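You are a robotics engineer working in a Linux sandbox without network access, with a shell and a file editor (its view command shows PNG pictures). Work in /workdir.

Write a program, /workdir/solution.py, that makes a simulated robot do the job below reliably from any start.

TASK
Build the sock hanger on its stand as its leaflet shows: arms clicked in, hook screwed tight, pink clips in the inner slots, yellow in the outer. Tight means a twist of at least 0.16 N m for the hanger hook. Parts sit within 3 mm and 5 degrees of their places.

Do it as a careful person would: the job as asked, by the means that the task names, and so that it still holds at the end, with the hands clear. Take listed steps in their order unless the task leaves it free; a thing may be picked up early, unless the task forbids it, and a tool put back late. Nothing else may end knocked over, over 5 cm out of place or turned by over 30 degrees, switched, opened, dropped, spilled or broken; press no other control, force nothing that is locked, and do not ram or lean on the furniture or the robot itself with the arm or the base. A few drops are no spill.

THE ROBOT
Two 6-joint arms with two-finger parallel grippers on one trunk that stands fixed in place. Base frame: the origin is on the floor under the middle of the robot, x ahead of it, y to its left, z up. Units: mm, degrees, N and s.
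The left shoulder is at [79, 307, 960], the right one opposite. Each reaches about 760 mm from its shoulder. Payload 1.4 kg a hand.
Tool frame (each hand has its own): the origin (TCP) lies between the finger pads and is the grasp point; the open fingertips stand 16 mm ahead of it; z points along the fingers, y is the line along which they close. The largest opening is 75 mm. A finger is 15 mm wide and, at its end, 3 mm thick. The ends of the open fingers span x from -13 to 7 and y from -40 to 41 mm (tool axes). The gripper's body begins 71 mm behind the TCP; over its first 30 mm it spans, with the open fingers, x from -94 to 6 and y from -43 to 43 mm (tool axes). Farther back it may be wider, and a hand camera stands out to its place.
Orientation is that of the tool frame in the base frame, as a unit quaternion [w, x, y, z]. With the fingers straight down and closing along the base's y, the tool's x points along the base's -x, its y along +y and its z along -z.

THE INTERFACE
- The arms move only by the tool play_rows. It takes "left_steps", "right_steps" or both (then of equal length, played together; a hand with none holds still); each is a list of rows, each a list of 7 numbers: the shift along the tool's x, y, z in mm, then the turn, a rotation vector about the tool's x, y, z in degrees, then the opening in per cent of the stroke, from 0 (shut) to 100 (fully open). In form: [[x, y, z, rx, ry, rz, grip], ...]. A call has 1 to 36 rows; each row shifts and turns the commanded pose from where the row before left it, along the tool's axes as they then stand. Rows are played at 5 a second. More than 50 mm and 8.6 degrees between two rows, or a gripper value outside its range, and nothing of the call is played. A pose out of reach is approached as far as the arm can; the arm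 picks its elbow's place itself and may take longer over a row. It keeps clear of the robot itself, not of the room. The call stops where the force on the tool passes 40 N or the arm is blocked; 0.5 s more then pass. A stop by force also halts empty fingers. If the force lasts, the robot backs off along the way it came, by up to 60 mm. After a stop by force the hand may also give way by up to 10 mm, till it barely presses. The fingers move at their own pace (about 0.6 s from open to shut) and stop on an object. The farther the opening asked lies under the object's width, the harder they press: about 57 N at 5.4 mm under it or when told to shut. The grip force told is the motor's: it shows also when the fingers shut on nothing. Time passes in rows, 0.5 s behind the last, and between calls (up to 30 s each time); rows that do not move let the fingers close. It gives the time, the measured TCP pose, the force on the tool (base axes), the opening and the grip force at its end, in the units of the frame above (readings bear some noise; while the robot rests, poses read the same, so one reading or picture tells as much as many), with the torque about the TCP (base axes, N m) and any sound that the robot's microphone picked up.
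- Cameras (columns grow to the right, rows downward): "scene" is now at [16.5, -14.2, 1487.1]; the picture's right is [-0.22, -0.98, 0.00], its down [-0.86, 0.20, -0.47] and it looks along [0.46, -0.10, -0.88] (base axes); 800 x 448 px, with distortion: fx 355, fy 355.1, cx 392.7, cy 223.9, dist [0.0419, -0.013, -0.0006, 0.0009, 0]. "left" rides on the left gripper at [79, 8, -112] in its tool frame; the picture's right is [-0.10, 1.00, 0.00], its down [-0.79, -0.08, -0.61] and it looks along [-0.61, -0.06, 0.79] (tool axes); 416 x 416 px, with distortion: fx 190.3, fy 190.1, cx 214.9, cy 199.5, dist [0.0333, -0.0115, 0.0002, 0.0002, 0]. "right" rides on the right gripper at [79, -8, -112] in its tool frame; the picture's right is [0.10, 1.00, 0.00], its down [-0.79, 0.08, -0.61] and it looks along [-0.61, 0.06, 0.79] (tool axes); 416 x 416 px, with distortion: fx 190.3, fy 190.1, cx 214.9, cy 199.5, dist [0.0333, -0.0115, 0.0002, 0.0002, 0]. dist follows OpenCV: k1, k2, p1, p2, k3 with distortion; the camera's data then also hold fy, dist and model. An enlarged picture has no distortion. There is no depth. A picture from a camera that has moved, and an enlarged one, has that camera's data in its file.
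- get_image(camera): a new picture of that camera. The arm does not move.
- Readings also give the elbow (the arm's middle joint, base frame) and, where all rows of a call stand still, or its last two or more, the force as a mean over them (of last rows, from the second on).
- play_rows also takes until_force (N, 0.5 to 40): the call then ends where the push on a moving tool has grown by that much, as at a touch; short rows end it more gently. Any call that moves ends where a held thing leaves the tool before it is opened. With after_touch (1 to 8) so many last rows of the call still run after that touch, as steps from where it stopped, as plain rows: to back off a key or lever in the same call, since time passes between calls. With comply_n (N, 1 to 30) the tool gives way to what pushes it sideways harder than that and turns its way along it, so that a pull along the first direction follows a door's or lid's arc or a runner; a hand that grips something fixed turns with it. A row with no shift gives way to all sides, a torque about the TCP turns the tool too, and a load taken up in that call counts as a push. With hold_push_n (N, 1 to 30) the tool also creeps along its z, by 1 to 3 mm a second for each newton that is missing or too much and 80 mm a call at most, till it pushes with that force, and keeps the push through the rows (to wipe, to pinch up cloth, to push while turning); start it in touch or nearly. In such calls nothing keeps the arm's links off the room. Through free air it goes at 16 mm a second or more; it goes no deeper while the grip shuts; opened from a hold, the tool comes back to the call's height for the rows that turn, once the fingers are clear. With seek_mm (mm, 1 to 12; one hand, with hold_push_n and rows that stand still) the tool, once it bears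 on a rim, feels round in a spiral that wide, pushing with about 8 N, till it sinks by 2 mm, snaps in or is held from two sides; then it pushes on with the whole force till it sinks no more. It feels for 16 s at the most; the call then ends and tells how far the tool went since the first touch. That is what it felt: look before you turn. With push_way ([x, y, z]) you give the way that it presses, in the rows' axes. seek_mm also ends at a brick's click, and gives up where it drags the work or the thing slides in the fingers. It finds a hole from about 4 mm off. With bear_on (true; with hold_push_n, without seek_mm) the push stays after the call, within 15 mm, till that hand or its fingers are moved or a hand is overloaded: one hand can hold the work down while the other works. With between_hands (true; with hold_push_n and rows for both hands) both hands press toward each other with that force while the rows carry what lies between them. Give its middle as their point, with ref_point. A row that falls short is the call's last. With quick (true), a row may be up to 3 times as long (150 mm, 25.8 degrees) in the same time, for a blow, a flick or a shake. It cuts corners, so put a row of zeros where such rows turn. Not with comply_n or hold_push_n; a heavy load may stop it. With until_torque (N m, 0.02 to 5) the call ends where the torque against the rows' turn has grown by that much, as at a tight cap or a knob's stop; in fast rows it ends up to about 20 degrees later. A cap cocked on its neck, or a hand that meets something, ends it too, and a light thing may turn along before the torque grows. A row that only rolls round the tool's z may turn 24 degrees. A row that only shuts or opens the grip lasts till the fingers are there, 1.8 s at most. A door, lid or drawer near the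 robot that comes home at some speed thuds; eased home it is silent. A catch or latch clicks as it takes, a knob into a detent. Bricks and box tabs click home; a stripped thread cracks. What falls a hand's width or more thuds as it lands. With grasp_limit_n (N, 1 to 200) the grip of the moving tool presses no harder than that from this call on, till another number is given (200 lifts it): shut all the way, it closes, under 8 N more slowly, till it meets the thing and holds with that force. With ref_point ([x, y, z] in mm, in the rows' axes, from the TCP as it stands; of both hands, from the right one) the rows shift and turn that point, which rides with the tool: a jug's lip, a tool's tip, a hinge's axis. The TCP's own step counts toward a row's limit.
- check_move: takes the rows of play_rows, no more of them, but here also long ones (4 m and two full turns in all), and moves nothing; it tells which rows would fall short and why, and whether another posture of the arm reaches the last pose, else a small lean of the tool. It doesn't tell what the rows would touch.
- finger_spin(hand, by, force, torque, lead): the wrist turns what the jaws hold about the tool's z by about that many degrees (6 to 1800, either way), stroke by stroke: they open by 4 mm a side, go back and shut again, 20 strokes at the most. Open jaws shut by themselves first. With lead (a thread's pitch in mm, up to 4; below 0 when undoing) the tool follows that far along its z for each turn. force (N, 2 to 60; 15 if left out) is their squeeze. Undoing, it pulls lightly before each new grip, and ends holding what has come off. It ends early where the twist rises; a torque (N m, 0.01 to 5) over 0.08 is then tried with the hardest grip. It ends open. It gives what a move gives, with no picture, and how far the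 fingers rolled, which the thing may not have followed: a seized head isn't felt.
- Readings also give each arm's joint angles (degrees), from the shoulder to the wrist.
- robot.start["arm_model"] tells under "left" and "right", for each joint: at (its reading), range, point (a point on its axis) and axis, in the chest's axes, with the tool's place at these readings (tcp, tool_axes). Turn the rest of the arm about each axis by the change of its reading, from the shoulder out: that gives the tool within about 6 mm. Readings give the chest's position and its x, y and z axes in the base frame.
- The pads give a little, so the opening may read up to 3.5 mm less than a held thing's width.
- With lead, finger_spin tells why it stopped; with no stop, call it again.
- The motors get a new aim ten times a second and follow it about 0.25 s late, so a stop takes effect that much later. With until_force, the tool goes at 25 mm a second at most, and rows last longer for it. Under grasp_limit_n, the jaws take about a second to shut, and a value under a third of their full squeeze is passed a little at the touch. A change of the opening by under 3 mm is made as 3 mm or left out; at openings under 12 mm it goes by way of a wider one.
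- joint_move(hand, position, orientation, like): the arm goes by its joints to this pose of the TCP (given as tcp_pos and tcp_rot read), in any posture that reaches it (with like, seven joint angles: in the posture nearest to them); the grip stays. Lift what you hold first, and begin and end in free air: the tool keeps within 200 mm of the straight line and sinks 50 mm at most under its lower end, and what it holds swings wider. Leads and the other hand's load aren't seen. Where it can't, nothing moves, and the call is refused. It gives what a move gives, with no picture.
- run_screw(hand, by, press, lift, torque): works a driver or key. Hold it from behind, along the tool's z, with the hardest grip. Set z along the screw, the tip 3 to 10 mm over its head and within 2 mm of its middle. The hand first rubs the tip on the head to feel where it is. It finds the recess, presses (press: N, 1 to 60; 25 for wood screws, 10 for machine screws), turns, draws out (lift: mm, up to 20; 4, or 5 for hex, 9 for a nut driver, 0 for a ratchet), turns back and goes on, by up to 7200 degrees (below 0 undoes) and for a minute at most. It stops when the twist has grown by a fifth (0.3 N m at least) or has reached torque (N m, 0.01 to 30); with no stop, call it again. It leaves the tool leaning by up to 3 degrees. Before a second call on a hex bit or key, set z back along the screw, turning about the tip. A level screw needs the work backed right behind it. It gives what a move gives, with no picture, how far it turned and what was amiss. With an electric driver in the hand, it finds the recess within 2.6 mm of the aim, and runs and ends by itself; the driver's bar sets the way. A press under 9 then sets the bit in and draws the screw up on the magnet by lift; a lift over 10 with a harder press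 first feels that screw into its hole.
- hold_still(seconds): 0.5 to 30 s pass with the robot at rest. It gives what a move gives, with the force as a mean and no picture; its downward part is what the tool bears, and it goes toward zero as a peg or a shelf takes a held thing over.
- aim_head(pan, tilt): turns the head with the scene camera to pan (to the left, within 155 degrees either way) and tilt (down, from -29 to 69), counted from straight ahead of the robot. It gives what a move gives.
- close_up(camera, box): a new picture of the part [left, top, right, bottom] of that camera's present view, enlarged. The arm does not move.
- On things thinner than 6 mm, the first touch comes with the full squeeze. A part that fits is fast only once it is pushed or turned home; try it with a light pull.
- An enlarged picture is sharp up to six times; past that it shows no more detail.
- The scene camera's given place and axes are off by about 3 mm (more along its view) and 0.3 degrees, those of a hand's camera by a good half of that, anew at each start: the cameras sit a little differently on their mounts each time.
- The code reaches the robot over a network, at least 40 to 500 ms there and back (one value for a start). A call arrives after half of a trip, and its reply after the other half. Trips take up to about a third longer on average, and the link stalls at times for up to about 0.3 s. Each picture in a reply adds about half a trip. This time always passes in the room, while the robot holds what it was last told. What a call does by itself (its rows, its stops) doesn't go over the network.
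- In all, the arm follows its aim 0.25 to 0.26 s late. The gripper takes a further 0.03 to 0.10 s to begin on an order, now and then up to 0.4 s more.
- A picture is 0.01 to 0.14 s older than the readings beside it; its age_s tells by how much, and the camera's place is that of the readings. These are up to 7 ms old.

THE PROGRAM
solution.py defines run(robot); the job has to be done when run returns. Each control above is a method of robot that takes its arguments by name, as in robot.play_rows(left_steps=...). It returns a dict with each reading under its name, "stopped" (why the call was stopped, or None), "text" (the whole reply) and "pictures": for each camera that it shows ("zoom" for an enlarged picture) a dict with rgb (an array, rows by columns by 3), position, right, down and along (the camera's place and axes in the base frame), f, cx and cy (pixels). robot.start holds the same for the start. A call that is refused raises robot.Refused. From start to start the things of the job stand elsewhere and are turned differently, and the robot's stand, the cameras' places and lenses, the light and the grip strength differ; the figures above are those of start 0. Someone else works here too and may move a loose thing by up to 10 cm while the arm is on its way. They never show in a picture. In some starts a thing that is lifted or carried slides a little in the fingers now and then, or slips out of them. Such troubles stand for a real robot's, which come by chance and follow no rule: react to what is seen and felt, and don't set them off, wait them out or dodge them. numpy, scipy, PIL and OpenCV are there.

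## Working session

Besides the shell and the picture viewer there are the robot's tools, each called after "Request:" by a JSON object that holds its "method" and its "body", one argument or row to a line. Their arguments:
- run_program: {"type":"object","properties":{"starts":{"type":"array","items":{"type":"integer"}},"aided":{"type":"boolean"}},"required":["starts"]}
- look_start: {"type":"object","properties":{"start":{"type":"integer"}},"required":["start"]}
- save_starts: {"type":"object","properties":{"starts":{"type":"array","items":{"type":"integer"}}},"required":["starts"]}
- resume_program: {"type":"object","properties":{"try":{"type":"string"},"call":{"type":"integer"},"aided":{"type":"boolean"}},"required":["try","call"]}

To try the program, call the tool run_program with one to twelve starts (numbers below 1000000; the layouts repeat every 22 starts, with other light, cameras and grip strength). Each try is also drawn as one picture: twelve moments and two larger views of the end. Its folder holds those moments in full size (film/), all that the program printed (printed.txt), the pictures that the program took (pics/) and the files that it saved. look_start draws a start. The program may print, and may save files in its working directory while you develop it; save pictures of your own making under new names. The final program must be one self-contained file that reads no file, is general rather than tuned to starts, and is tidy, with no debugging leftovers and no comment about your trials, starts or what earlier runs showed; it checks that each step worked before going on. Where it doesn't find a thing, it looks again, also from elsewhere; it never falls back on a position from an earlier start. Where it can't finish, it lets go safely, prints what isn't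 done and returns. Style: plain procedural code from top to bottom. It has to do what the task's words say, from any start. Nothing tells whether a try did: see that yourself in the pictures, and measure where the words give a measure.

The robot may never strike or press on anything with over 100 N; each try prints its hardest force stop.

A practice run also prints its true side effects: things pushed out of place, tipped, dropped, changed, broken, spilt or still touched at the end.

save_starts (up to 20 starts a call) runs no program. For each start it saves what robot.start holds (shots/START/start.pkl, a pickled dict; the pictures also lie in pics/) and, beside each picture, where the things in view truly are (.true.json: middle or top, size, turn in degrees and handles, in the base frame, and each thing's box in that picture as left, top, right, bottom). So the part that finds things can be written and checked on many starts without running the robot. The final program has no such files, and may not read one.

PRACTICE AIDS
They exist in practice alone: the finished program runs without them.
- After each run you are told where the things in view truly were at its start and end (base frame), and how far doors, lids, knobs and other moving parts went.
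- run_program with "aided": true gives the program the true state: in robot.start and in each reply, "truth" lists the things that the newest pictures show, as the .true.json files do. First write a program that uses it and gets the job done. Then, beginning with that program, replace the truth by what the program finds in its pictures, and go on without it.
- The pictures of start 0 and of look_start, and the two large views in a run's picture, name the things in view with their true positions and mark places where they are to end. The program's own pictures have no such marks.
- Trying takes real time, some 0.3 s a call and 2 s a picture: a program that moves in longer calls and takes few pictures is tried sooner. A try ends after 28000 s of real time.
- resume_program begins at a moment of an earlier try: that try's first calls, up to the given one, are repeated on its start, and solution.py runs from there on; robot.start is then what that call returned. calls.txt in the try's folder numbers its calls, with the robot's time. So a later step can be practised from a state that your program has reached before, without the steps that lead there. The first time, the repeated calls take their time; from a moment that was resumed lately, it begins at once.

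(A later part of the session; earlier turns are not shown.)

Request:
{"method": "run_program", "body": {
  "starts": [166,167,168,169,170,171,172,173,174,175,181,187]
}}

```text
start 166: the program ran to its end; ended at 2020 s after 1061 calls; force stops 0; side effects: none; picture: runs/063_start166/film.png
truly, at the start (base frame, mm): hanger arm middle [479.0, 199.0, 738.0], turned -151.0 degrees; pink hanger clip middle [321.0, -64.0, 769.0], turned -140.0 degrees; yellow hanger clip middle [287.0, -92.0, 769.0], turned -140.0 degrees; hanger arm middle [593.0, 243.0, 726.0], turned -68.0 degrees; pink hanger clip middle [316.0, -126.0, 769.0], turned -140.0 degrees; yellow hanger clip middle [349.0, -98.0, 769.0], turned -140.0 degrees; hanger arm middle [525.0, 115.0, 738.0], turned -151.0 degrees; pink hanger clip middle [378.0, -131.0, 769.0], turned -140.0 degrees; yellow hanger clip middle [344.0, -160.0, 769.0], turned -140.0 degrees; hanger arm middle [548.0, 72.0, 738.0], turned -151.0 degrees; pink hanger clip middle [372.0, -193.0, 769.0], turned -140.0 degrees; yellow hanger clip middle [406.0, -165.0, 769.0], turned -140.0 degrees; hanger arm middle [571.0, 30.0, 738.0], turned -151.0 degrees; pink hanger clip middle [434.0, -199.0, 769.0], turned -140.0 degrees; yellow hanger clip middle [401.0, -227.0, 769.0], turned -140.0 degrees; hanger arm middle [593.0, -12.0, 738.0], turned -151.0 degrees
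truly, at the end (base frame, mm): hanger arm middle [501.0, -50.0, 810.0], turned 106.0 degrees; pink hanger clip middle [573.0, -69.0, 788.0], turned -135.0 degrees; yellow hanger clip middle [554.0, -243.0, 788.0], turned 106.0 degrees; hanger arm middle [592.0, -144.0, 810.0], turned -15.0 degrees; pink hanger clip middle [498.0, -50.0, 788.0], turned 106.0 degrees; yellow hanger clip middle [608.0, -35.0, 788.0], turned -136.0 degrees; hanger arm middle [465.0, -176.0, 810.0], turned -135.0 degrees; pink hanger clip middle [594.0, -142.0, 788.0], turned 165.0 degrees; yellow hanger clip middle [640.0, -154.0, 788.0], turned 164.0 degrees; hanger arm middle [447.0, -103.0, 810.0], turned 165.0 degrees; pink hanger clip middle [541.0, -196.0, 788.0], turned -75.0 degrees; yellow hanger clip middle [398.0, -92.0, 788.0], turned 166.0 degrees; hanger arm middle [574.0, -71.0, 810.0], turned 45.0 degrees; pink hanger clip middle [446.0, -105.0, 788.0], turned 166.0 degrees; yellow hanger clip middle [485.0, -4.0, 788.0], turned -73.0 degrees; hanger arm middle [539.0, -197.0, 810.0], turned -74.0 degrees
The sock hanger is built.

start 167: the program ran to its end; ended at 1760 s after 1072 calls; force stops 1, the hardest at 45 N; side effects: none; picture: runs/063_start167/film.png
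truly, at the start (base frame, mm): hanger arm middle [291.0, 173.0, 738.0], turned -72.0 degrees; pink hanger clip middle [350.0, -193.0, 769.0], turned -87.0 degrees; yellow hanger clip middle [352.0, -237.0, 769.0], turned -87.0 degrees; hanger arm middle [337.0, 188.0, 738.0], turned -72.0 degrees; pink hanger clip middle [396.0, -235.0, 769.0], turned -87.0 degrees; yellow hanger clip middle [394.0, -191.0, 769.0], turned -87.0 degrees; hanger arm middle [382.0, 204.0, 738.0], turned -72.0 degrees; pink hanger clip middle [437.0, -188.0, 769.0], turned -87.0 degrees; yellow hanger clip middle [440.0, -232.0, 769.0], turned -87.0 degrees; hanger arm middle [428.0, 219.0, 738.0], turned -72.0 degrees; pink hanger clip middle [484.0, -230.0, 769.0], turned -87.0 degrees; yellow hanger clip middle [481.0, -186.0, 769.0], turned -87.0 degrees; hanger arm middle [473.0, 234.0, 738.0], turned -72.0 degrees; pink hanger clip middle [525.0, -183.0, 769.0], turned -87.0 degrees; yellow hanger clip middle [528.0, -227.0, 769.0], turned -87.0 degrees; hanger arm middle [519.0, 249.0, 738.0], turned -72.0 degrees
truly, at the end (base frame, mm): hanger arm middle [441.0, 69.0, 810.0], turned 150.0 degrees; pink hanger clip middle [571.0, 69.0, 788.0], turned -150.0 degrees; yellow hanger clip middle [505.0, 154.0, 788.0], turned -90.0 degrees; hanger arm middle [439.0, -7.0, 810.0], turned -150.0 degrees; pink hanger clip middle [440.0, 67.0, 788.0], turned -28.0 degrees; yellow hanger clip middle [613.0, 93.0, 788.0], turned -151.0 degrees; hanger arm middle [504.0, -46.0, 810.0], turned -90.0 degrees; pink hanger clip middle [504.0, 105.0, 788.0], turned -90.0 degrees; yellow hanger clip middle [614.0, -32.0, 788.0], turned -30.0 degrees; hanger arm middle [507.0, 105.0,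 810.0], turned 90.0 degrees; pink hanger clip middle [441.0, -8.0, 788.0], turned -150.0 degrees; yellow hanger clip middle [505.0, -96.0, 788.0], turned -91.0 degrees; hanger arm middle [571.0, 67.0, 810.0], turned 30.0 degrees; pink hanger clip middle [506.0, -47.0, 788.0], turned -90.0 degrees; yellow hanger clip middle [397.0, 91.0, 788.0], turned -30.0 degrees; hanger arm middle [570.0, -9.0, 810.0], turned -30.0 degrees
Setback: a part slipped out of the left hand
Setback: the left hand stopped on its way: stopped in row 30 (left hand): the force on the tool passed its limit at 45 N (the readings are from after the stop); the commanded pose is now the measured one
Setback: the left hand met something on its way
The sock hanger is built.

start 168: the program ran to its end; ended at 1551 s after 981 calls; force stops 0; side effects: none; picture: runs/063_start168/film.png
truly, at the start (base frame, mm): hanger arm middle [255.0, 166.0, 738.0], turned -107.0 degrees; pink hanger clip middle [286.0, -201.0, 769.0], turned -106.0 degrees; yellow hanger clip middle [273.0, -244.0, 769.0], turned -106.0 degrees; hanger arm middle [306.0, -31.0, 726.0], turned -69.0 degrees; pink hanger clip middle [316.0, -256.0, 769.0], turned -106.0 degrees; yellow hanger clip middle [328.0, -214.0, 769.0], turned -106.0 degrees; hanger arm middle [347.0, 139.0, 738.0], turned -107.0 degrees; pink hanger clip middle [370.0, -226.0, 769.0], turned -106.0 degrees; yellow hanger clip middle [358.0, -268.0, 769.0], turned -106.0 degrees; hanger arm middle [360.0, 262.0, 726.0], turned 173.0 degrees; pink hanger clip middle [400.0, -280.0, 769.0], turned -106.0 degrees; yellow hanger clip middle [412.0, -238.0, 769.0], turned -106.0 degrees; hanger arm middle [439.0, 111.0, 738.0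], turned -107.0 degrees; pink hanger clip middle [455.0, -250.0, 769.0], turned -106.0 degrees; yellow hanger clip middle [442.0, -293.0, 769.0], turned -106.0 degrees; hanger arm middle [485.0, 97.0, 738.0], turned -107.0 degrees
truly, at the end (base frame, mm): hanger arm middle [439.0, -106.0, 810.0], turned -150.0 degrees; pink hanger clip middle [505.0, 5.0, 788.0], turned -90.0 degrees; yellow hanger clip middle [506.0, -195.0, 788.0], turned -91.0 degrees; hanger arm middle [441.0, -31.0, 810.0], turned 150.0 degrees; pink hanger clip middle [506.0, -146.0, 788.0], turned -89.0 degrees; yellow hanger clip middle [398.0, -133.0, 788.0], turned -150.0 degrees; hanger arm middle [504.0, -146.0, 810.0], turned -90.0 degrees; pink hanger clip middle [440.0, -32.0, 788.0], turned -29.0 degrees; yellow hanger clip middle [396.0, -8.0, 788.0], turned -29.0 degrees; hanger arm middle [506.0, 6.0, 810.0], turned 90.0 degrees; pink hanger clip middle [440.0, -109.0, 788.0], turned -150.0 degrees; yellow hanger clip middle [505.0, 55.0, 788.0], turned -89.0 degrees; hanger arm middle [570.0, -109.0, 810.0], turned -30.0 degrees; pink hanger clip middle [572.0, -107.0, 788.0], turned -32.0 degrees; yellow hanger clip middle [613.0, -133.0, 788.0], turned -32.0 degrees; hanger arm middle [571.0, -33.0, 810.0], turned 31.0 degrees
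The sock hanger is built.

start 169: the program ran to its end; ended at 1565 s after 1032 calls; force stops 0; side effects: none; picture: runs/063_start169/film.png
truly, at the start (base frame, mm): hanger arm middle [344.0, 163.0, 738.0], turned -86.0 degrees; pink hanger clip middle [448.0, -228.0, 769.0], turned -83.0 degrees; yellow hanger clip middle [453.0, -271.0, 769.0], turned -83.0 degrees; hanger arm middle [392.0, 167.0, 738.0], turned -86.0 degrees; pink hanger clip middle [497.0, -266.0, 769.0], turned -83.0 degrees; yellow hanger clip middle [492.0, -222.0, 769.0], turned -83.0 degrees; hanger arm middle [440.0, 171.0, 738.0], turned -86.0 degrees; pink hanger clip middle [536.0, -217.0, 769.0], turned -83.0 degrees; yellow hanger clip middle [541.0, -261.0, 769.0], turned -83.0 degrees; hanger arm middle [446.0, 0.0, 726.0], turned -78.0 degrees; pink hanger clip middle [584.0, -256.0, 769.0], turned -83.0 degrees; yellow hanger clip middle [579.0, -212.0, 769.0], turned -83.0 degrees; hanger arm middle [536.0, 178.0, 738.0], turned -86.0 degrees; pink hanger clip middle [623.0, -207.0, 769.0], turned -83.0 degrees; yellow hanger clip middle [628.0, -251.0, 769.0], turned -83.0 degrees; hanger arm middle [584.0, 181.0, 738.0], turned -86.0 degrees
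truly, at the end (base frame, mm): hanger arm middle [553.0, -145.0, 810.0], turned -90.0 degrees; pink hanger clip middle [621.0, -31.0, 788.0], turned -150.0 degrees; yellow hanger clip middle [448.0, -7.0, 788.0], turned -30.0 degrees; hanger arm middle [491.0, -30.0, 810.0], turned 150.0 degrees; pink hanger clip middle [490.0, -108.0, 788.0], turned -150.0 degrees; yellow hanger clip middle [663.0, -7.0, 788.0], turned -150.0 degrees; hanger arm middle [557.0, 6.0, 810.0], turned 89.0 degrees; pink hanger clip middle [489.0, -32.0, 788.0], turned -29.0 degrees; yellow hanger clip middle [663.0, -133.0, 788.0], turned -30.0 degrees; hanger arm middle [621.0, -34.0, 810.0], turned 30.0 degrees; pink hanger clip middle [556.0, -147.0, 788.0], turned -91.0 degrees; yellow hanger clip middle [554.0, -195.0, 788.0], turned -91.0 degrees; hanger arm middle [620.0, -109.0, 810.0], turned -30.0 degrees; pink hanger clip middle [622.0, -108.0, 788.0], turned -31.0 degrees; yellow hanger clip middle [448.0, -132.0, 788.0], turned -151.0 degrees; hanger arm middle [489.0, -106.0, 810.0], turned -150.0 degrees
The sock hanger is built.

start 170: the program ran to its end; ended at 2076 s after 1179 calls; force stops 0; side effects: none; picture: runs/063_start170/film.png
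truly, at the start (base frame, mm): hanger arm middle [316.0, 43.0, 738.0], turned -71.0 degrees; pink hanger clip middle [434.0, -304.0, 769.0], turned -60.0 degrees; yellow hanger clip middle [456.0, -342.0, 769.0], turned -60.0 degrees; hanger arm middle [361.0, 59.0, 738.0], turned -71.0 degrees; pink hanger clip middle [494.0, -320.0, 769.0], turned -60.0 degrees; yellow hanger clip middle [472.0, -282.0, 769.0], turned -60.0 degrees; hanger arm middle [407.0, 74.0, 738.0], turned -71.0 degrees; pink hanger clip middle [510.0, -260.0, 769.0], turned -60.0 degrees; yellow hanger clip middle [532.0, -298.0, 769.0], turned -60.0 degrees; hanger arm middle [452.0, 90.0, 738.0], turned -71.0 degrees; pink hanger clip middle [570.0, -276.0, 769.0], turned -60.0 degrees; yellow hanger clip middle [548.0, -238.0, 769.0], turned -60.0 degrees; hanger arm middle [497.0, 106.0, 738.0], turned -71.0 degrees; pink hanger clip middle [587.0, -216.0, 769.0], turned -60.0 degrees; yellow hanger clip middle [608.0, -254.0, 769.0], turned -60.0 degrees; hanger arm middle [543.0, 122.0, 738.0], turned -71.0 degrees
truly, at the end (base frame, mm): hanger arm middle [553.0, -145.0, 810.0], turned -90.0 degrees; pink hanger clip middle [621.0, -32.0, 788.0], turned -150.0 degrees; yellow hanger clip middle [555.0, 56.0, 788.0], turned -90.0 degrees; hanger arm middle [491.0, -30.0, 810.0], turned 149.0 degrees; pink hanger clip middle [555.0, 6.0, 788.0], turned -90.0 degrees; yellow hanger clip middle [446.0, -132.0, 788.0], turned -151.0 degrees; hanger arm middle [489.0, -106.0, 810.0], turned -151.0 degrees; pink hanger clip middle [490.0, -107.0, 788.0], turned 30.0 degrees; yellow hanger clip middle [663.0, -8.0, 788.0], turned -149.0 degrees; hanger arm middle [619.0, -109.0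, 810.0], turned -30.0 degrees; pink hanger clip middle [490.0, -32.0, 788.0], turned -30.0 degrees; yellow hanger clip middle [448.0, -7.0, 788.0], turned -30.0 degrees; hanger arm middle [557.0, 6.0, 810.0], turned 90.0 degrees; pink hanger clip middle [555.0, -145.0, 788.0], turned -89.0 degrees; yellow hanger clip middle [664.0, -133.0, 788.0], turned -32.0 degrees; hanger arm middle [621.0, -34.0, 810.0], turned 30.0 degrees
The sock hanger is built.

start 171: the program ran to its end; ended at 1803 s after 1017 calls; force stops 0; side effects: none; picture: runs/063_start171/film.png
truly, at the start (base frame, mm): hanger arm middle [323.0, 101.0, 738.0], turned -96.0 degrees; pink hanger clip middle [408.0, -250.0, 769.0], turned -59.0 degrees; yellow hanger clip middle [430.0, -288.0, 769.0], turned -59.0 degrees; hanger arm middle [371.0, 96.0, 738.0], turned -96.0 degrees; pink hanger clip middle [468.0, -266.0, 769.0], turned -59.0 degrees; yellow hanger clip middle [446.0, -228.0, 769.0], turned -59.0 degrees; hanger arm middle [418.0, 91.0, 738.0], turned -96.0 degrees; pink hanger clip middle [483.0, -205.0, 769.0], turned -59.0 degrees; yellow hanger clip middle [506.0, -243.0, 769.0], turned -59.0 degrees; hanger arm middle [466.0, 85.0, 738.0], turned -96.0 degrees; pink hanger clip middle [544.0, -221.0, 769.0], turned -59.0 degrees; yellow hanger clip middle [521.0, -183.0, 769.0], turned -59.0 degrees; hanger arm middle [514.0, 80.0, 738.0], turned -96.0 degrees; pink hanger clip middle [559.0, -160.0, 769.0], turned -59.0 degrees; yellow hanger clip middle [582.0, -198.0, 769.0], turned -59.0 degrees; hanger arm middle [561.0, 75.0, 738.0], turned -96.0 degrees
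truly, at the end (base frame, mm): hanger arm middle [441.0, -31.0, 810.0], turned 150.0 degrees; pink hanger clip middle [570.0, -32.0, 788.0], turned -149.0 degrees; yellow hanger clip middle [397.0, -7.0, 788.0], turned -29.0 degrees; hanger arm middle [503.0, -146.0, 810.0], turned -90.0 degrees; pink hanger clip middle [440.0, -33.0, 788.0], turned -29.0 degrees; yellow hanger clip middle [614.0, -8.0, 788.0], turned -149.0 degrees; hanger arm middle [439.0, -106.0, 810.0], turned -150.0 degrees; pink hanger clip middle [440.0, -109.0, 788.0], turned -151.0 degrees; yellow hanger clip middle [506.0, 55.0, 788.0], turned -88.0 degrees; hanger arm middle [507.0, 5.0, 810.0], turned 90.0 degrees; pink hanger clip middle [505.0, 7.0, 788.0], turned -89.0 degrees; yellow hanger clip middle [398.0, -132.0, 788.0], turned -151.0 degrees; hanger arm middle [572.0, -34.0, 810.0], turned 30.0 degrees; pink hanger clip middle [572.0, -108.0, 788.0], turned -33.0 degrees; yellow hanger clip middle [613.0, -133.0, 788.0], turned -31.0 degrees; hanger arm middle [570.0, -110.0, 810.0], turned -30.0 degrees
The sock hanger is built.

start 172: the program ran to its end; ended at 1933 s after 1250 calls; force stops 1, the hardest at 43 N; side effects: none; picture: runs/063_start172/film.png
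truly, at the start (base frame, mm): hanger arm middle [338.0, 192.0, 738.0], turned -95.0 degrees; pink hanger clip middle [354.0, -254.0, 769.0], turned -78.0 degrees; yellow hanger clip middle [363.0, -297.0, 769.0], turned -78.0 degrees; hanger arm middle [386.0, 188.0, 738.0], turned -95.0 degrees; pink hanger clip middle [406.0, -288.0, 769.0], turned -78.0 degrees; yellow hanger clip middle [397.0, -245.0, 769.0], turned -78.0 degrees; hanger arm middle [442.0, 9.0, 726.0], turned -161.0 degrees; pink hanger clip middle [440.0, -236.0, 769.0], turned -78.0 degrees; yellow hanger clip middle [449.0, -279.0, 769.0], turned -78.0 degrees; hanger arm middle [482.0, 179.0, 738.0], turned -95.0 degrees; pink hanger clip middle [492.0, -269.0, 769.0], turned -78.0 degrees; yellow hanger clip middle [483.0, -226.0, 769.0], turned -78.0 degrees; hanger arm middle [529.0, 174.0, 738.0], turned -95.0 degrees; pink hanger clip middle [526.0, -217.0, 769.0], turned -78.0 degrees; yellow hanger clip middle [535.0, -260.0, 769.0], turned -78.0 degrees; hanger arm middle [577.0, 170.0, 738.0], turned -95.0 degrees
truly, at the end (base frame, mm): hanger arm middle [603.0, -145.0, 810.0], turned -90.0 degrees; pink hanger clip middle [604.0, 6.0, 788.0], turned -90.0 degrees; yellow hanger clip middle [497.0, -132.0, 788.0], turned 30.0 degrees; hanger arm middle [540.0, -31.0, 810.0], turned 150.0 degrees; pink hanger clip middle [540.0, -108.0, 788.0], turned -151.0 degrees; yellow hanger clip middle [605.0, 55.0, 788.0], turned -91.0 degrees; hanger arm middle [607.0, 6.0, 810.0], turned 90.0 degrees; pink hanger clip middle [539.0, -33.0, 788.0], turned -30.0 degrees; yellow hanger clip middle [497.0, -9.0, 788.0], turned -30.0 degrees; hanger arm middle [670.0, -108.0, 810.0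], turned -29.0 degrees; pink hanger clip middle [671.0, -108.0, 788.0], turned -33.0 degrees; yellow hanger clip middle [715.0, -131.0, 788.0], turned -31.0 degrees; hanger arm middle [671.0, -33.0, 810.0], turned 31.0 degrees; pink hanger clip middle [605.0, -146.0, 788.0], turned -90.0 degrees; yellow hanger clip middle [605.0, -195.0, 788.0], turned -91.0 degrees; hanger arm middle [539.0, -107.0, 810.0], turned -150.0 degrees
The sock hanger is built.

start 173: the program ran to its end; ended at 1815 s after 1091 calls; force stops 2, the hardest at 40 N; side effects: none; picture: runs/063_start173/film.png
truly, at the start (base frame, mm): hanger arm middle [413.0, -25.0, 726.0], turned -3.0 degrees; pink hanger clip middle [363.0, -308.0, 769.0], turned -92.0 degrees; yellow hanger clip middle [361.0, -352.0, 769.0], turned -92.0 degrees; hanger arm middle [350.0, 161.0, 738.0], turned -96.0 degrees; pink hanger clip middle [405.0, -354.0, 769.0], turned -92.0 degrees; yellow hanger clip middle [407.0, -310.0, 769.0], turned -92.0 degrees; hanger arm middle [398.0, 156.0, 738.0], turned -96.0 degrees; pink hanger clip middle [451.0, -311.0, 769.0], turned -92.0 degrees; yellow hanger clip middle [449.0, -355.0, 769.0], turned -92.0 degrees; hanger arm middle [445.0, 151.0, 738.0], turned -96.0 degrees; pink hanger clip middle [493.0, -357.0, 769.0], turned -92.0 degrees; yellow hanger clip middle [495.0, -313.0, 769.0], turned -92.0 degrees; hanger arm middle [493.0, 146.0, 738.0], turned -96.0 degrees; pink hanger clip middle [539.0, -314.0, 769.0], turned -92.0 degrees; yellow hanger clip middle [537.0, -358.0, 769.0], turned -92.0 degrees; hanger arm middle [541.0, 141.0, 738.0], turned -96.0 degrees
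truly, at the end (base frame, mm): hanger arm middle [557.0, -44.0, 810.0], turned 90.0 degrees; pink hanger clip middle [622.0, -82.0, 788.0], turned 26.0 degrees; yellow hanger clip middle [555.0, -246.0, 788.0], turned -91.0 degrees; hanger arm middle [620.0, -158.0, 810.0], turned -29.0 degrees; pink hanger clip middle [490.0, -158.0, 788.0], turned 30.0 degrees; yellow hanger clip middle [448.0, -182.0, 788.0], turned 30.0 degrees; hanger arm middle [489.0, -157.0, 810.0], turned -150.0 degrees; pink hanger clip middle [489.0, -82.0, 788.0], turned 148.0 degrees; yellow hanger clip middle [447.0, -58.0, 788.0], turned -30.0 degrees; hanger arm middle [621.0, -83.0, 810.0], turned 30.0 degrees; pink hanger clip middle [555.0, -196.0, 788.0], turned -91.0 degrees; yellow hanger clip middle [554.0, 5.0, 788.0], turned -88.0 degrees; hanger arm middle [553.0, -195.0, 810.0], turned -90.0 degrees; pink hanger clip middle [621.0, -157.0, 788.0], turned -30.0 degrees; yellow hanger clip middle [662.0, -56.0, 788.0], turned -150.0 degrees; hanger arm middle [490.0, -81.0, 810.0], turned 150.0 degrees
Setback: the arm part is not where it was seen
Setback: a clip did not get into its slot: stopped in row 1 (right hand): the force on the tool passed its limit at 40 N (the readings are from after the stop); the commanded pose is now the measured one
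Setback: the pink part is not where it was seen
The sock hanger is built.

start 174: the program ran to its end; ended at 1869 s after 1078 calls; force stops 0; side effects: none; picture: runs/063_start174/film.png
truly, at the start (base frame, mm): hanger arm middle [289.0, 165.0, 738.0], turned -86.0 degrees; pink hanger clip middle [427.0, -204.0, 769.0], turned -61.0 degrees; yellow hanger clip middle [448.0, -243.0, 769.0], turned -61.0 degrees; hanger arm middle [337.0, 168.0, 738.0], turned -86.0 degrees; pink hanger clip middle [487.0, -221.0, 769.0], turned -61.0 degrees; yellow hanger clip middle [466.0, -183.0, 769.0], turned -61.0 degrees; hanger arm middle [385.0, 172.0, 738.0], turned -86.0 degrees; pink hanger clip middle [504.0, -162.0, 769.0], turned -61.0 degrees; yellow hanger clip middle [525.0, -200.0, 769.0], turned -61.0 degrees; hanger arm middle [433.0, 175.0, 738.0], turned -86.0 degrees; pink hanger clip middle [564.0, -179.0, 769.0], turned -61.0 degrees; yellow hanger clip middle [543.0, -140.0, 769.0], turned -61.0 degrees; hanger arm middle [481.0, 178.0, 738.0], turned -86.0 degrees; pink hanger clip middle [581.0, -119.0, 769.0], turned -61.0 degrees; yellow hanger clip middle [603.0, -158.0, 769.0], turned -61.0 degrees; hanger arm middle [529.0, 182.0, 738.0], turned -86.0 degrees
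truly, at the end (base frame, mm): hanger arm middle [553.0, -95.0, 810.0], turned -91.0 degrees; pink hanger clip middle [621.0, 19.0, 788.0], turned -150.0 degrees; yellow hanger clip middle [555.0, 104.0, 788.0], turned -89.0 degrees; hanger arm middle [491.0, 20.0, 810.0], turned 149.0 degrees; pink hanger clip middle [490.0, -58.0, 788.0], turned 29.0 degrees; yellow hanger clip middle [663.0, 43.0, 788.0], turned -150.0 degrees; hanger arm middle [557.0, 56.0, 810.0], turned 90.0 degrees; pink hanger clip middle [555.0, 57.0, 788.0], turned -90.0 degrees; yellow hanger clip middle [664.0, -82.0, 788.0], turned -33.0 degrees; hanger arm middle [489.0, -56.0, 810.0], turned -150.0 degrees; pink hanger clip middle [491.0, 19.0, 788.0], turned -27.0 degrees; yellow hanger clip middle [448.0, -82.0, 788.0], turned -151.0 degrees; hanger arm middle [620.0, -59.0, 810.0], turned -30.0 degrees; pink hanger clip middle [555.0, -95.0, 788.0], turned -92.0 degrees; yellow hanger clip middle [448.0, 43.0, 788.0], turned -31.0 degrees; hanger arm middle [621.0, 16.0, 810.0], turned 30.0 degrees
The sock hanger is built.

start 175: the program ran to its end; ended at 1590 s after 1075 calls; force stops 0; side effects: none; picture: runs/063_start175/film.png
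truly, at the start (base frame, mm): hanger arm middle [345.0, 65.0, 738.0], turned -87.0 degrees; pink hanger clip middle [432.0, -229.0, 769.0], turned -101.0 degrees; yellow hanger clip middle [424.0, -272.0, 769.0], turned -101.0 degrees; hanger arm middle [393.0, 68.0, 738.0], turned -87.0 degrees; pink hanger clip middle [467.0, -281.0, 769.0], turned -101.0 degrees; yellow hanger clip middle [476.0, -237.0, 769.0], turned -101.0 degrees; hanger arm middle [441.0, 71.0, 738.0], turned -87.0 degrees; pink hanger clip middle [519.0, -245.0, 769.0], turned -101.0 degrees; yellow hanger clip middle [511.0, -289.0, 769.0], turned -101.0 degrees; hanger arm middle [489.0, 74.0, 738.0], turned -87.0 degrees; pink hanger clip middle [554.0, -297.0, 769.0], turned -101.0 degrees; yellow hanger clip middle [562.0, -254.0, 769.0], turned -101.0 degrees; hanger arm middle [537.0, 76.0, 738.0], turned -87.0 degrees; pink hanger clip middle [605.0, -262.0, 769.0], turned -101.0 degrees; yellow hanger clip middle [597.0, -305.0, 769.0], turned -101.0 degrees; hanger arm middle [619.0, 295.0, 726.0], turned 9.0 degrees
truly, at the end (base frame, mm): hanger arm middle [539.0, -106.0, 810.0], turned -150.0 degrees; pink hanger clip middle [670.0, -108.0, 788.0], turned -31.0 degrees; yellow hanger clip middle [713.0, -6.0, 788.0], turned -148.0 degrees; hanger arm middle [671.0, -34.0, 810.0], turned 30.0 degrees; pink hanger clip middle [540.0, -108.0, 788.0], turned -151.0 degrees; yellow hanger clip middle [712.0, -133.0, 788.0], turned -31.0 degrees; hanger arm middle [604.0, -145.0, 810.0], turned -89.0 degrees; pink hanger clip middle [606.0, -146.0, 788.0], turned -89.0 degrees; yellow hanger clip middle [605.0, 56.0, 788.0], turned -91.0 degrees; hanger arm middle [607.0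, 6.0, 810.0], turned 89.0 degrees; pink hanger clip middle [671.0, -31.0, 788.0], turned -151.0 degrees; yellow hanger clip middle [607.0, -195.0, 788.0], turned -90.0 degrees; hanger arm middle [540.0, -31.0, 810.0], turned 150.0 degrees; pink hanger clip middle [539.0, -32.0, 788.0], turned -29.0 degrees; yellow hanger clip middle [497.0, -8.0, 788.0], turned -30.0 degrees; hanger arm middle [669.0, -109.0, 810.0], turned -30.0 degrees
The sock hanger is built.

start 181: the program ran to its end; ended at 1889 s after 1238 calls; force stops 0; side effects: none; picture: runs/063_start181/film.png
truly, at the start (base frame, mm): hanger arm middle [381.0, 169.0, 738.0], turned -81.0 degrees; pink hanger clip middle [411.0, -183.0, 769.0], turned -101.0 degrees; yellow hanger clip middle [403.0, -226.0, 769.0], turned -101.0 degrees; hanger arm middle [461.0, 17.0, 726.0], turned -165.0 degrees; pink hanger clip middle [446.0, -235.0, 769.0], turned -101.0 degrees; yellow hanger clip middle [454.0, -191.0, 769.0], turned -101.0 degrees; hanger arm middle [444.0, 319.0, 726.0], turned 166.0 degrees; pink hanger clip middle [497.0, -200.0, 769.0], turned -101.0 degrees; yellow hanger clip middle [489.0, -243.0, 769.0], turned -101.0 degrees; hanger arm middle [524.0, 191.0, 738.0], turned -81.0 degrees; pink hanger clip middle [532.0, -251.0, 769.0], turned -101.0 degrees; yellow hanger clip middle [541.0, -208.0, 769.0], turned -101.0 degrees; hanger arm middle [571.0, 199.0, 738.0], turned -81.0 degrees; pink hanger clip middle [584.0, -217.0, 769.0], turned -101.0 degrees; yellow hanger clip middle [575.0, -260.0, 769.0], turned -101.0 degrees; hanger arm middle [619.0, 206.0, 738.0], turned -81.0 degrees
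truly, at the end (base frame, mm): hanger arm middle [603.0, -95.0, 810.0], turned -91.0 degrees; pink hanger clip middle [671.0, 18.0, 788.0], turned -150.0 degrees; yellow hanger clip middle [608.0, 106.0, 788.0], turned -92.0 degrees; hanger arm middle [672.0, 16.0, 810.0], turned 29.0 degrees; pink hanger clip middle [606.0, 56.0, 788.0], turned -92.0 degrees; yellow hanger clip middle [714.0, 41.0, 788.0], turned -148.0 degrees; hanger arm middle [541.0, 20.0, 810.0], turned 149.0 degrees; pink hanger clip middle [540.0, -57.0, 788.0], turned -151.0 degrees; yellow hanger clip middle [714.0, -83.0, 788.0], turned -31.0 degrees; hanger arm middle [608.0, 55.0, 810.0], turned 88.0 degrees; pink hanger clip middle [605.0, -96.0, 788.0], turned -91.0 degrees; yellow hanger clip middle [496.0, -80.0, 788.0], turned -151.0 degrees; hanger arm middle [669.0, -60.0, 810.0], turned -31.0 degrees; pink hanger clip middle [671.0, -60.0, 788.0], turned -31.0 degrees; yellow hanger clip middle [604.0, -144.0, 788.0], turned -90.0 degrees; hanger arm middle [538.0, -55.0, 810.0], turned -151.0 degrees
Setback: the part sits so in the fingers that the hand cannot bring it to its place
The sock hanger is built.

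start 187: the program ran to its end; ended at 1667 s after 1127 calls; force stops 0; side effects: none; picture: runs/063_start187/film.png
truly, at the start (base frame, mm): hanger arm middle [346.0, 235.0, 738.0], turned -100.0 degrees; pink hanger clip middle [455.0, -251.0, 769.0], turned -81.0 degrees; yellow hanger clip middle [461.0, -294.0, 769.0], turned -81.0 degrees; hanger arm middle [393.0, 227.0, 738.0], turned -100.0 degrees; pink hanger clip middle [505.0, -287.0, 769.0], turned -81.0 degrees; yellow hanger clip middle [498.0, -244.0, 769.0], turned -81.0 degrees; hanger arm middle [403.0, 61.0, 726.0], turned 14.0 degrees; pink hanger clip middle [542.0, -237.0, 769.0], turned -81.0 degrees; yellow hanger clip middle [548.0, -281.0, 769.0], turned -81.0 degrees; hanger arm middle [488.0, 210.0, 738.0], turned -100.0 degrees; pink hanger clip middle [592.0, -274.0, 769.0], turned -81.0 degrees; yellow hanger clip middle [585.0, -230.0, 769.0], turned -81.0 degrees; hanger arm middle [535.0, 202.0, 738.0], turned -100.0 degrees; pink hanger clip middle [629.0, -224.0, 769.0], turned -81.0 degrees; yellow hanger clip middle [635.0, -267.0, 769.0], turned -81.0 degrees; hanger arm middle [582.0, 194.0, 738.0], turned -100.0 degrees
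truly, at the end (base frame, mm): hanger arm middle [672.0, 16.0, 810.0], turned 29.0 degrees; pink hanger clip middle [672.0, 18.0, 788.0], turned -151.0 degrees; yellow hanger clip middle [607.0, -144.0, 788.0], turned -90.0 degrees; hanger arm middle [604.0, -95.0, 810.0], turned -89.0 degrees; pink hanger clip middle [606.0, -95.0, 788.0], turned -90.0 degrees; yellow hanger clip middle [604.0, 105.0, 788.0], turned -89.0 degrees; hanger arm middle [670.0, -59.0, 810.0], turned -30.0 degrees; pink hanger clip middle [604.0, 56.0, 788.0], turned -89.0 degrees; yellow hanger clip middle [498.0, 43.0, 788.0], turned -30.0 degrees; hanger arm middle [541.0, 19.0, 810.0], turned 150.0 degrees; pink hanger clip middle [539.0, 18.0, 788.0], turned -30.0 degrees; yellow hanger clip middle [714.0, 42.0, 788.0], turned -149.0 degrees; hanger arm middle [606.0, 56.0, 810.0], turned 90.0 degrees; pink hanger clip middle [671.0, -57.0, 788.0], turned -30.0 degrees; yellow hanger clip middle [713.0, -81.0, 788.0], turned -30.0 degrees; hanger arm middle [539.0, -56.0, 810.0], turned -150.0 degrees
The sock hanger is built.
```

```bash
cd /workdir; ls runs/063_start167 | head; ls runs/063_start167/film | head -20; head -5 runs/063_start167/calls.txt | cut -c1-300; for s in 167 172 173; do echo == $s; grep -n -i -E "stop|slip|left the" runs/063_start$s/calls.txt | cut -c1-260 | head -20; done
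```

```text
calls.txt
film
film.png
pics
printed.txt
solution.py
00_0s.png
01_49s.png
02_110s.png
03_182s.png
04_298s.png
05_435s.png
06_702s.png
07_864s.png
08_1060s.png
09_1312s.png
10_1598s.png
11_1760s.png
1 2.4 s play_rows
2 2.7 s close_up
3 5.0 s play_rows
4 7.5 s play_rows
5 7.7 s close_up
== 167
== 172
== 173
```

View /workdir/runs/063_start167/film.png

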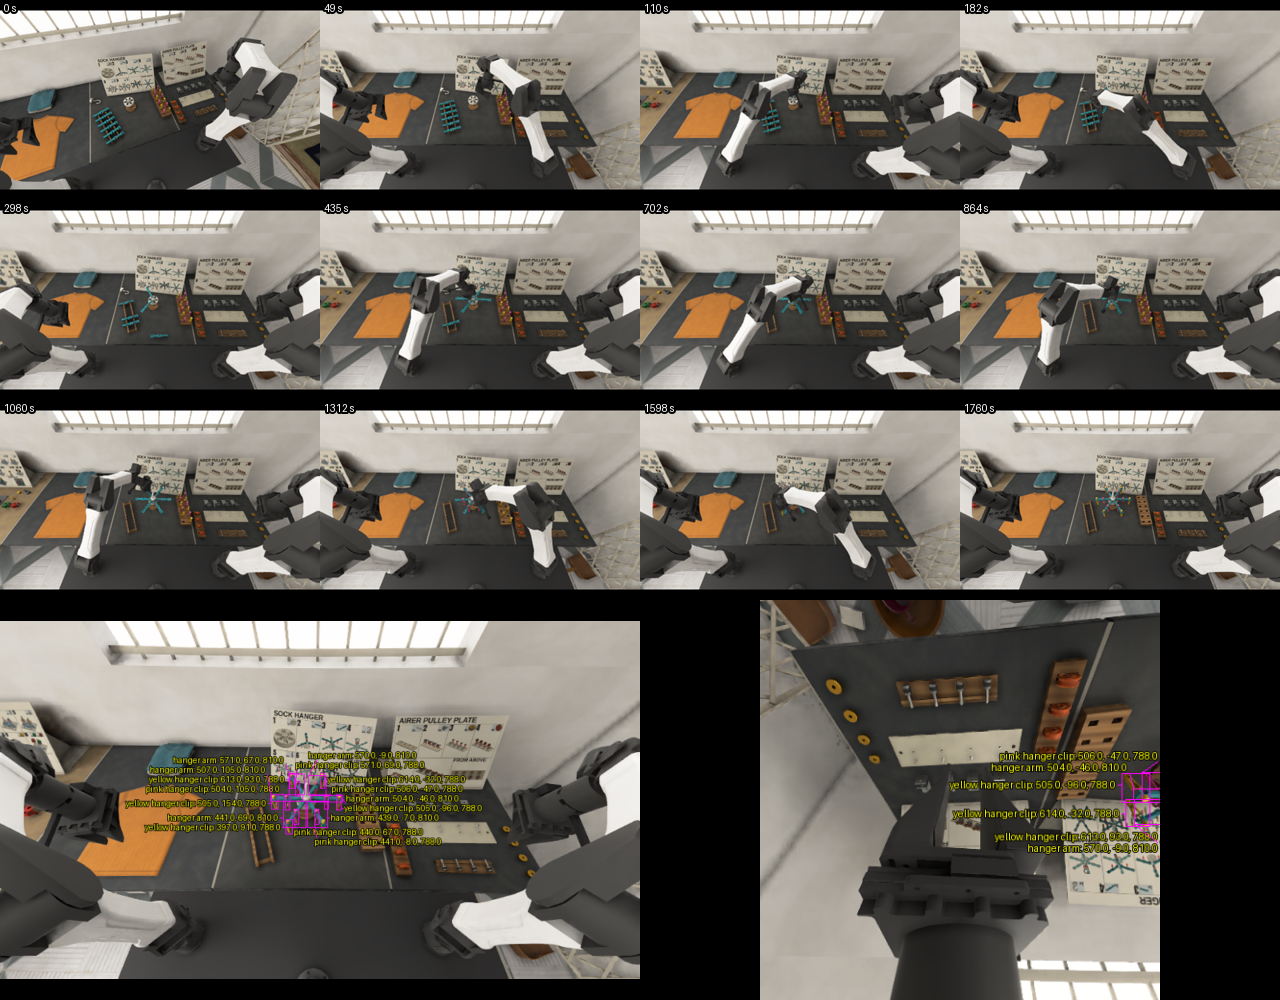

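```bash
cd /workdir && cmp solution.py final_c19.py && echo same && wc -l solution.py && python3 tools/lint.py; ls runs | tail -14; grep -n "open(\|np.load\|pickle\|imread\|imwrite\|truth" solution.py | head
```

```text
same
2376 solution.py
unused {'run'}
long []
blank3 []
062_start164
062_start165
063_start166
063_start167
063_start168
063_start169
063_start170
063_start171
063_start172
063_start173
063_start174
063_start175
063_start181
063_start187
```

View /workdir/runs/063_start172/film.png

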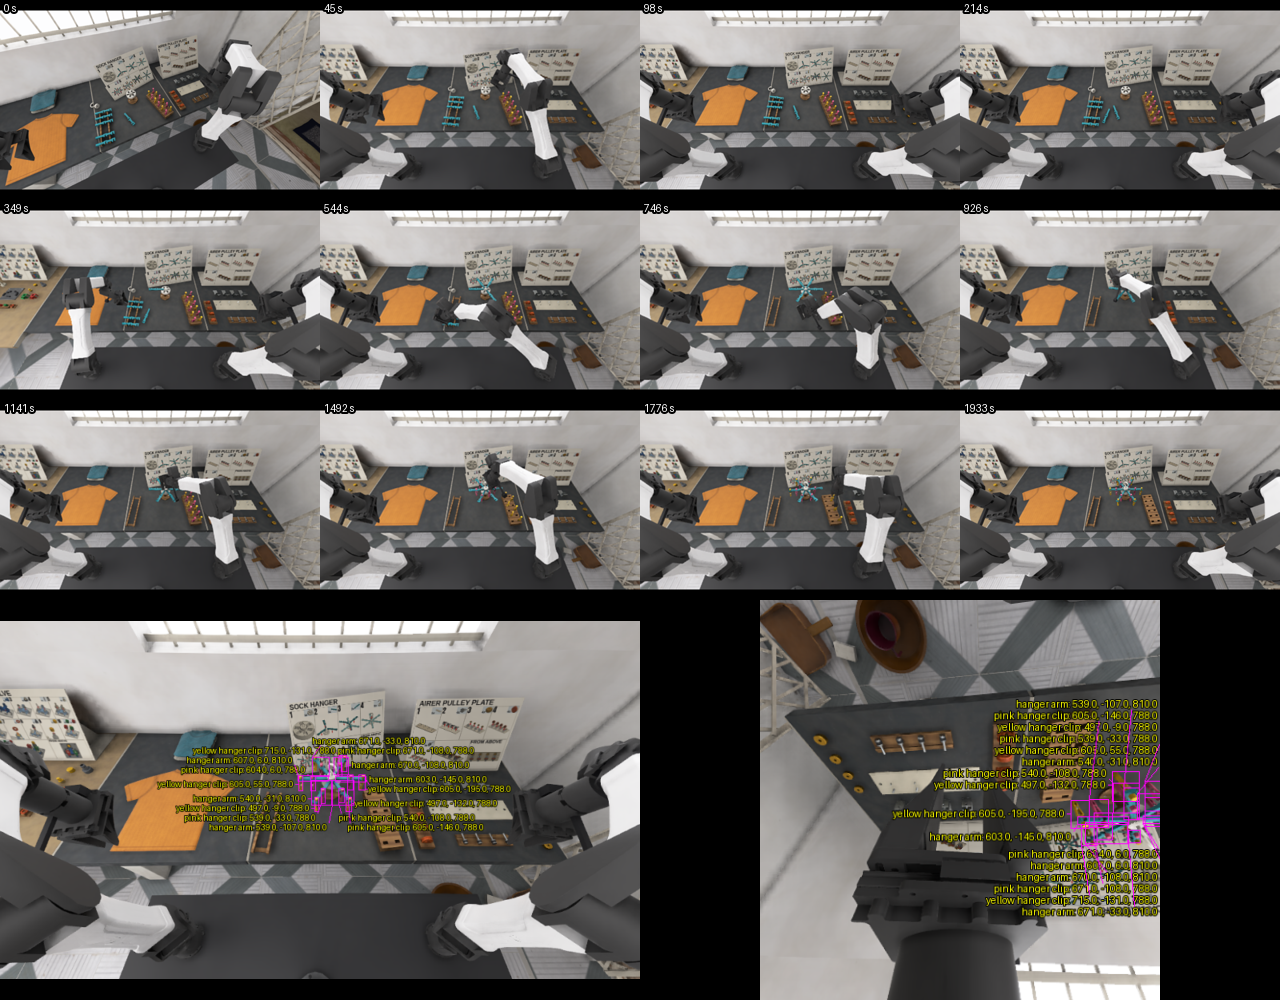

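```bash
cd /workdir && ls src && wc -l src/* && grep -n "^def " solution.py | sed -n 1,200p
```

```text
10_geom.py
20_shape.py
25_kit.py
30_fit.py
40_move.py
50_start.py
55_world.py
60_survey.py
70_plan.py
75_carry.py
80_build.py
   207 src/10_geom.py
   180 src/20_shape.py
    73 src/25_kit.py
   118 src/30_fit.py
   183 src/40_move.py
   116 src/50_start.py
   150 src/55_world.py
   310 src/60_survey.py
   290 src/70_plan.py
   227 src/75_carry.py
   548 src/80_build.py
  2402 total
24:def rot(vector):
28:def rotvec(frame):
32:def pose(place=(0, 0, 0), turn=(0, 0, 0)):
40:def spin(angle, place=(0, 0, 0)):
44:def inv(frame):
48:def apply(frame, points):
52:def nudged(frame, step):
56:def between(first, second):
62:def raised(frame, height):
66:def backed(tool, distance):
71:def swung(frame, axis, angle):
76:def size(vector):
80:def unit(vector):
84:def bearing(vector):
88:def turn_onto(way, goal):
94:def lean(frame):
98:def wrap(angle, period=360):
102:def tool_pose(place, heading, tilt):
114:def shoulder(hand):
118:def links(hand, q):
129:def joints_for(hand, tool, longest=None):
150:def sag(hand, q):
162:def read_pose(reply, hand):
169:def camera_pose(picture):
174:def pixels(picture, points):
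186:def rays(picture, spots):
193:def on_level(picture, spots, height):
200:def spots_of(picture, places):
206:def shades_at(picture, spots):
214:def solid(points):
218:def column(outline, bottom, top):
222:def circle(radius, count=48):
227:def oblong(x0, x1, y0, y1):
231:def edge(start, end, first, second, curved=False):
238:def prism(outline, bottom, top, lid=True, foot=True, sides=True):
253:def slab(outline, bottom, top, **which):
257:def drum(radius, bottom, top, count=48, **which):
261:def placed(shape, frame):
270:def joined(*shapes):
274:def hub_shape():
282:def stand_shape():
287:def arm_shape():
306:def bevel(radius, bottom, top):
313:def hook_shape():
325:def clip_shape():
335:def block_shape():
342:def depth_in(points, solids):
347:def cloud(shape, gap):
355:def hand_parts(width):
364:def skin(corners, gap):
374:def fingertip_shape(width):
400:def resting(shape, middle, up, height=0):
405:def kit_entry(shape, middle, ups, gap=1.6):
410:def tumbled(kit, axis, rolls):
417:def pinch(spot, heading, tilt):
423:def untouched(points, tools, width, margin=0):
430:def grips(shape, spot, headings, thick, wide):
437:def squared(kind, grip):
466:def hidden(points, eye, solids, margin):
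476:def in_sight(picture, shape, view, cover=(), border=4):
496:def toned(picture):
503:def nearest_edges(picture, spots, normals, span):
519:def refine(picture, shape, view, cover=(), give=(10, 10, 10, 6, 6, 6), spans=(8, 6, 4, 3, 2, 2)):
542:def edge_maps(picture, shrink):
554:def slide(picture, shape, view, cover, reach, shrink):
571:def search(picture, shape, views, reach, cover=(), give=(10, 10, 10, 6, 6, 6), grain=1.2):
595:def footing(hand, errors):
599:def shifted(hand, tool, change, bend=0):
605:def true_pose(hand, reading, errors=None):
610:def reading_for(hand, tool):
616:def reserve(hand, tool):
624:def within_reach(hand, tools):
629:def where(hand):
633:def mount(hand, errors=None):
638:def learn_from(hand, fit):
660:def opening(hand):
664:def force(hand):
668:def play(hand, steps, **options):
685:def steps_along(start, poses, pace, turn):
696:def move(hand, *poses, pace=40, turn=8, rest=1, **options):
708:def wind(hand, angle, **options):
716:def settle(hand, target, within=0.6):
726:def set_width(hand, width, rest=4, **options):
733:def close_up(camera, points, margin=6):
743:def eye_of(camera):
747:def own_fingers(hand):
751:def sight(camera, shape, guesses, reach, give, cover=(), focus=None):
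771:def rest_pose(hand):
775:def overhead(picture, height, cell):
783:def turn_head():
792:def lost(what):
798:def find_hub(picture):
821:def find_mount(hand):
835:def sight_hub(hand, reach, shape, cover=()):
843:def learn_arm(hand):
862:def get_ready():
888:def among(thing, things):
892:def hanger():
896:def on_hanger(kind, k, yaw=0):
903:def vacant(kind):
909:def slot_way(stop):
914:def perches(frame, stop):
919:def frame_of(thing):
923:def points_of(thing):
927:def hung():
931:def hanger_points():
935:def reliefs(*without, more=(), under=False):
947:def cells(points):
953:def hand_points(width):
961:def room(hand, tools, width, maps, load=()):
978:def effort(hand, tools, width, maps, lift=20, side=None):
996:def easiest(tools, width, maps, extra=0):
1004:def from_hub(points):
1008:def on_ground(points):
1014:def built_shape():
1020:def around(camera, frame, *without):
1032:def panorama(camera):
1057:def ramp(value, low, high):
1061:def tints(rgb):
1070:def shrunk(picture, times):
1075:def cropped(picture, points, margin):
1081:def stamp(picture, points, grow=0):
1088:def ground_of(picture):
1094:def disc(radius):
1098:def best_matches(small, tint, spot, bulk, rests, reach, step):
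1120:def standing_out(tint, blur):
1124:def best_fit(picture, kind, rests, matches, step):
1144:def find_lying(picture, small, tint, area, kind, rests, tries):
1163:def missed(frame):
1168:def unfound(kind):
1172:def known_in(small):
1177:def find_parts(picture, small, area, fallen):
1187:def find_standing(small, tint, block, unseen):
1207:def find_leaflet(small, large, places):
1224:def other_leaflets(places):
1232:def scene_fit(picture, shape, frames, reach, cover, give):
1238:def check_hanger(picture):
1260:def find_placed(picture, kinds):
1281:def look_again(suspects):
1303:def survey():
1342:def way_out(stop, maps):
1353:def gape(stop):
1358:def rolling(tools):
1363:def efforts(stop, maps, picking):
1382:def tipped(cost):
1388:def slanting(stop):
1392:def elbow_room(maps):
1397:def free_spots(maps):
1408:def bare(points, maps):
1412:def table_stops(kind, maps, anyhow=False):
1420:def slot_stops(kind):
1425:def askew(stop, roll):
1431:def open_goals(kind):
1443:def routes(things, urgent=(), aside=()):
1477:def hindered(things, arms):
1483:def grounded(kind, frame):
1487:def odd_grips(thing):
1500:def fetch_move(thing):
1528:def pushed(frame, radius, spot, way):
1535:def rakes(points, spot, floor, free):
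1556:def rake_move(thing):
1585:def stranded(limit):
1590:def arms_to_come():
1594:def choose(kind):
1614:def clearing_move(kind):
1628:def load_of(hand):
1633:def travel(hand, target):
1668:def parked(hand):
1672:def park(hand):
1677:def approach(hand, target, width):
1686:def focus_of(kind, hand, frame):
1693:def colour_of(fit):
1703:def find(hand, thing, frame, reach):
1723:def grips_part(hand, thick):
1727:def spun(fit):
1739:def in_hand():
1764:def held_solids():
1769:def over_table(tool, width, level):
1774:def pick(thing, hand, grip, width, thick):
1807:def unload(hand):
1815:def release(hand, width, height=35):
1822:def lay_down(hand):
1837:def free_hands():
1851:def aim(frame):
1861:def downward(hand):
1865:def see_hub(hand, cover=(), turns=(0,)):
1876:def hook_solids():
1880:def set_down(hand, frame, slant, width):
1895:def press(hand, *pushes):
1905:def standing_arms():
1909:def loose_arm():
1918:def press_with_fingertips(arm):
1936:def press_loose_arms():
1941:def into_pocket(hand, stop):
1969:def see_slot(hand, stop, cover):
1983:def out_by(hand, hub, stop):
1988:def out_of_slot(hand, stop):
2002:def slide_clip(hand, *poses, pace=3):
2007:def off_seat(tool, stop, out, swing, outward=0, up=6):
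2015:def at_slot(hub, stop, out, outward=0, up=6):
```

```bash
cd /workdir && ls runs | awk -F_start '{print $0, $2%22}' | grep -E " (8|10)$"; ls tools; cat tools/final.sh; cat tools/build.sh
```

```text
025_start10 10
025_start8 8
033_start10 10
036_start10 10
036_start8 8
037_start10 10
039_start10 10
039_start8 8
046_start52 8
046_start54 10
050_start54 10
051_start54 10
052_start54 10
054_start10 10
055_start8 8
056_start118 8
056_start120 10
057_start120 10
059_start140 8
059_start142 10
062_start162 8
062_start164 10
b2.py
ba.py
base.py
build.sh
cal1.py
cal2.py
cl.py
clipfit.py
d1.py
dev.py
dr.py
e1.py
e2.py
e3.py
e4.py
e5.py
fe.py
fe2.py
final.sh
fing.py
fit.py
fits.py
fs.py
hookfit.py
hubs.pkl
kin0.py
lay.py
lf.py
lg.sh
lint.py
mc.py
mk.sh
mont.py
mounts.pkl
mv.py
one.sh
ov.sh
p1.py
p10.py
p11.py
p12.py
p13.py
p2.py
p3.py
p4.py
p5.py
p6.py
p7.py
p8.py
p9.py
pu.py
r1.py
r2.py
r3.py
resume.sh
shots.py
sub.py
sv.py
t1.py
t10.py
t2.py
t3.py
t4.py
t5.py
t6.py
t7.py
t8.py
t9.py
truth056.py
tv.py
yaw.py
yw.py
yw2.py
yw3.py
#!/bin/bash
cd /workdir; cat src/*.py | grep -v '#dbg$' > solution.py; python3 -m py_compile solution.py && wc -l solution.py; python3 -m pyflakes solution.py 2>/dev/null
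#!/bin/bash
# build.sh [experiment.py]
cd /workdir; cat src/*.py "$@" > solution.py; python3 -m py_compile solution.py && wc -l solution.py
```

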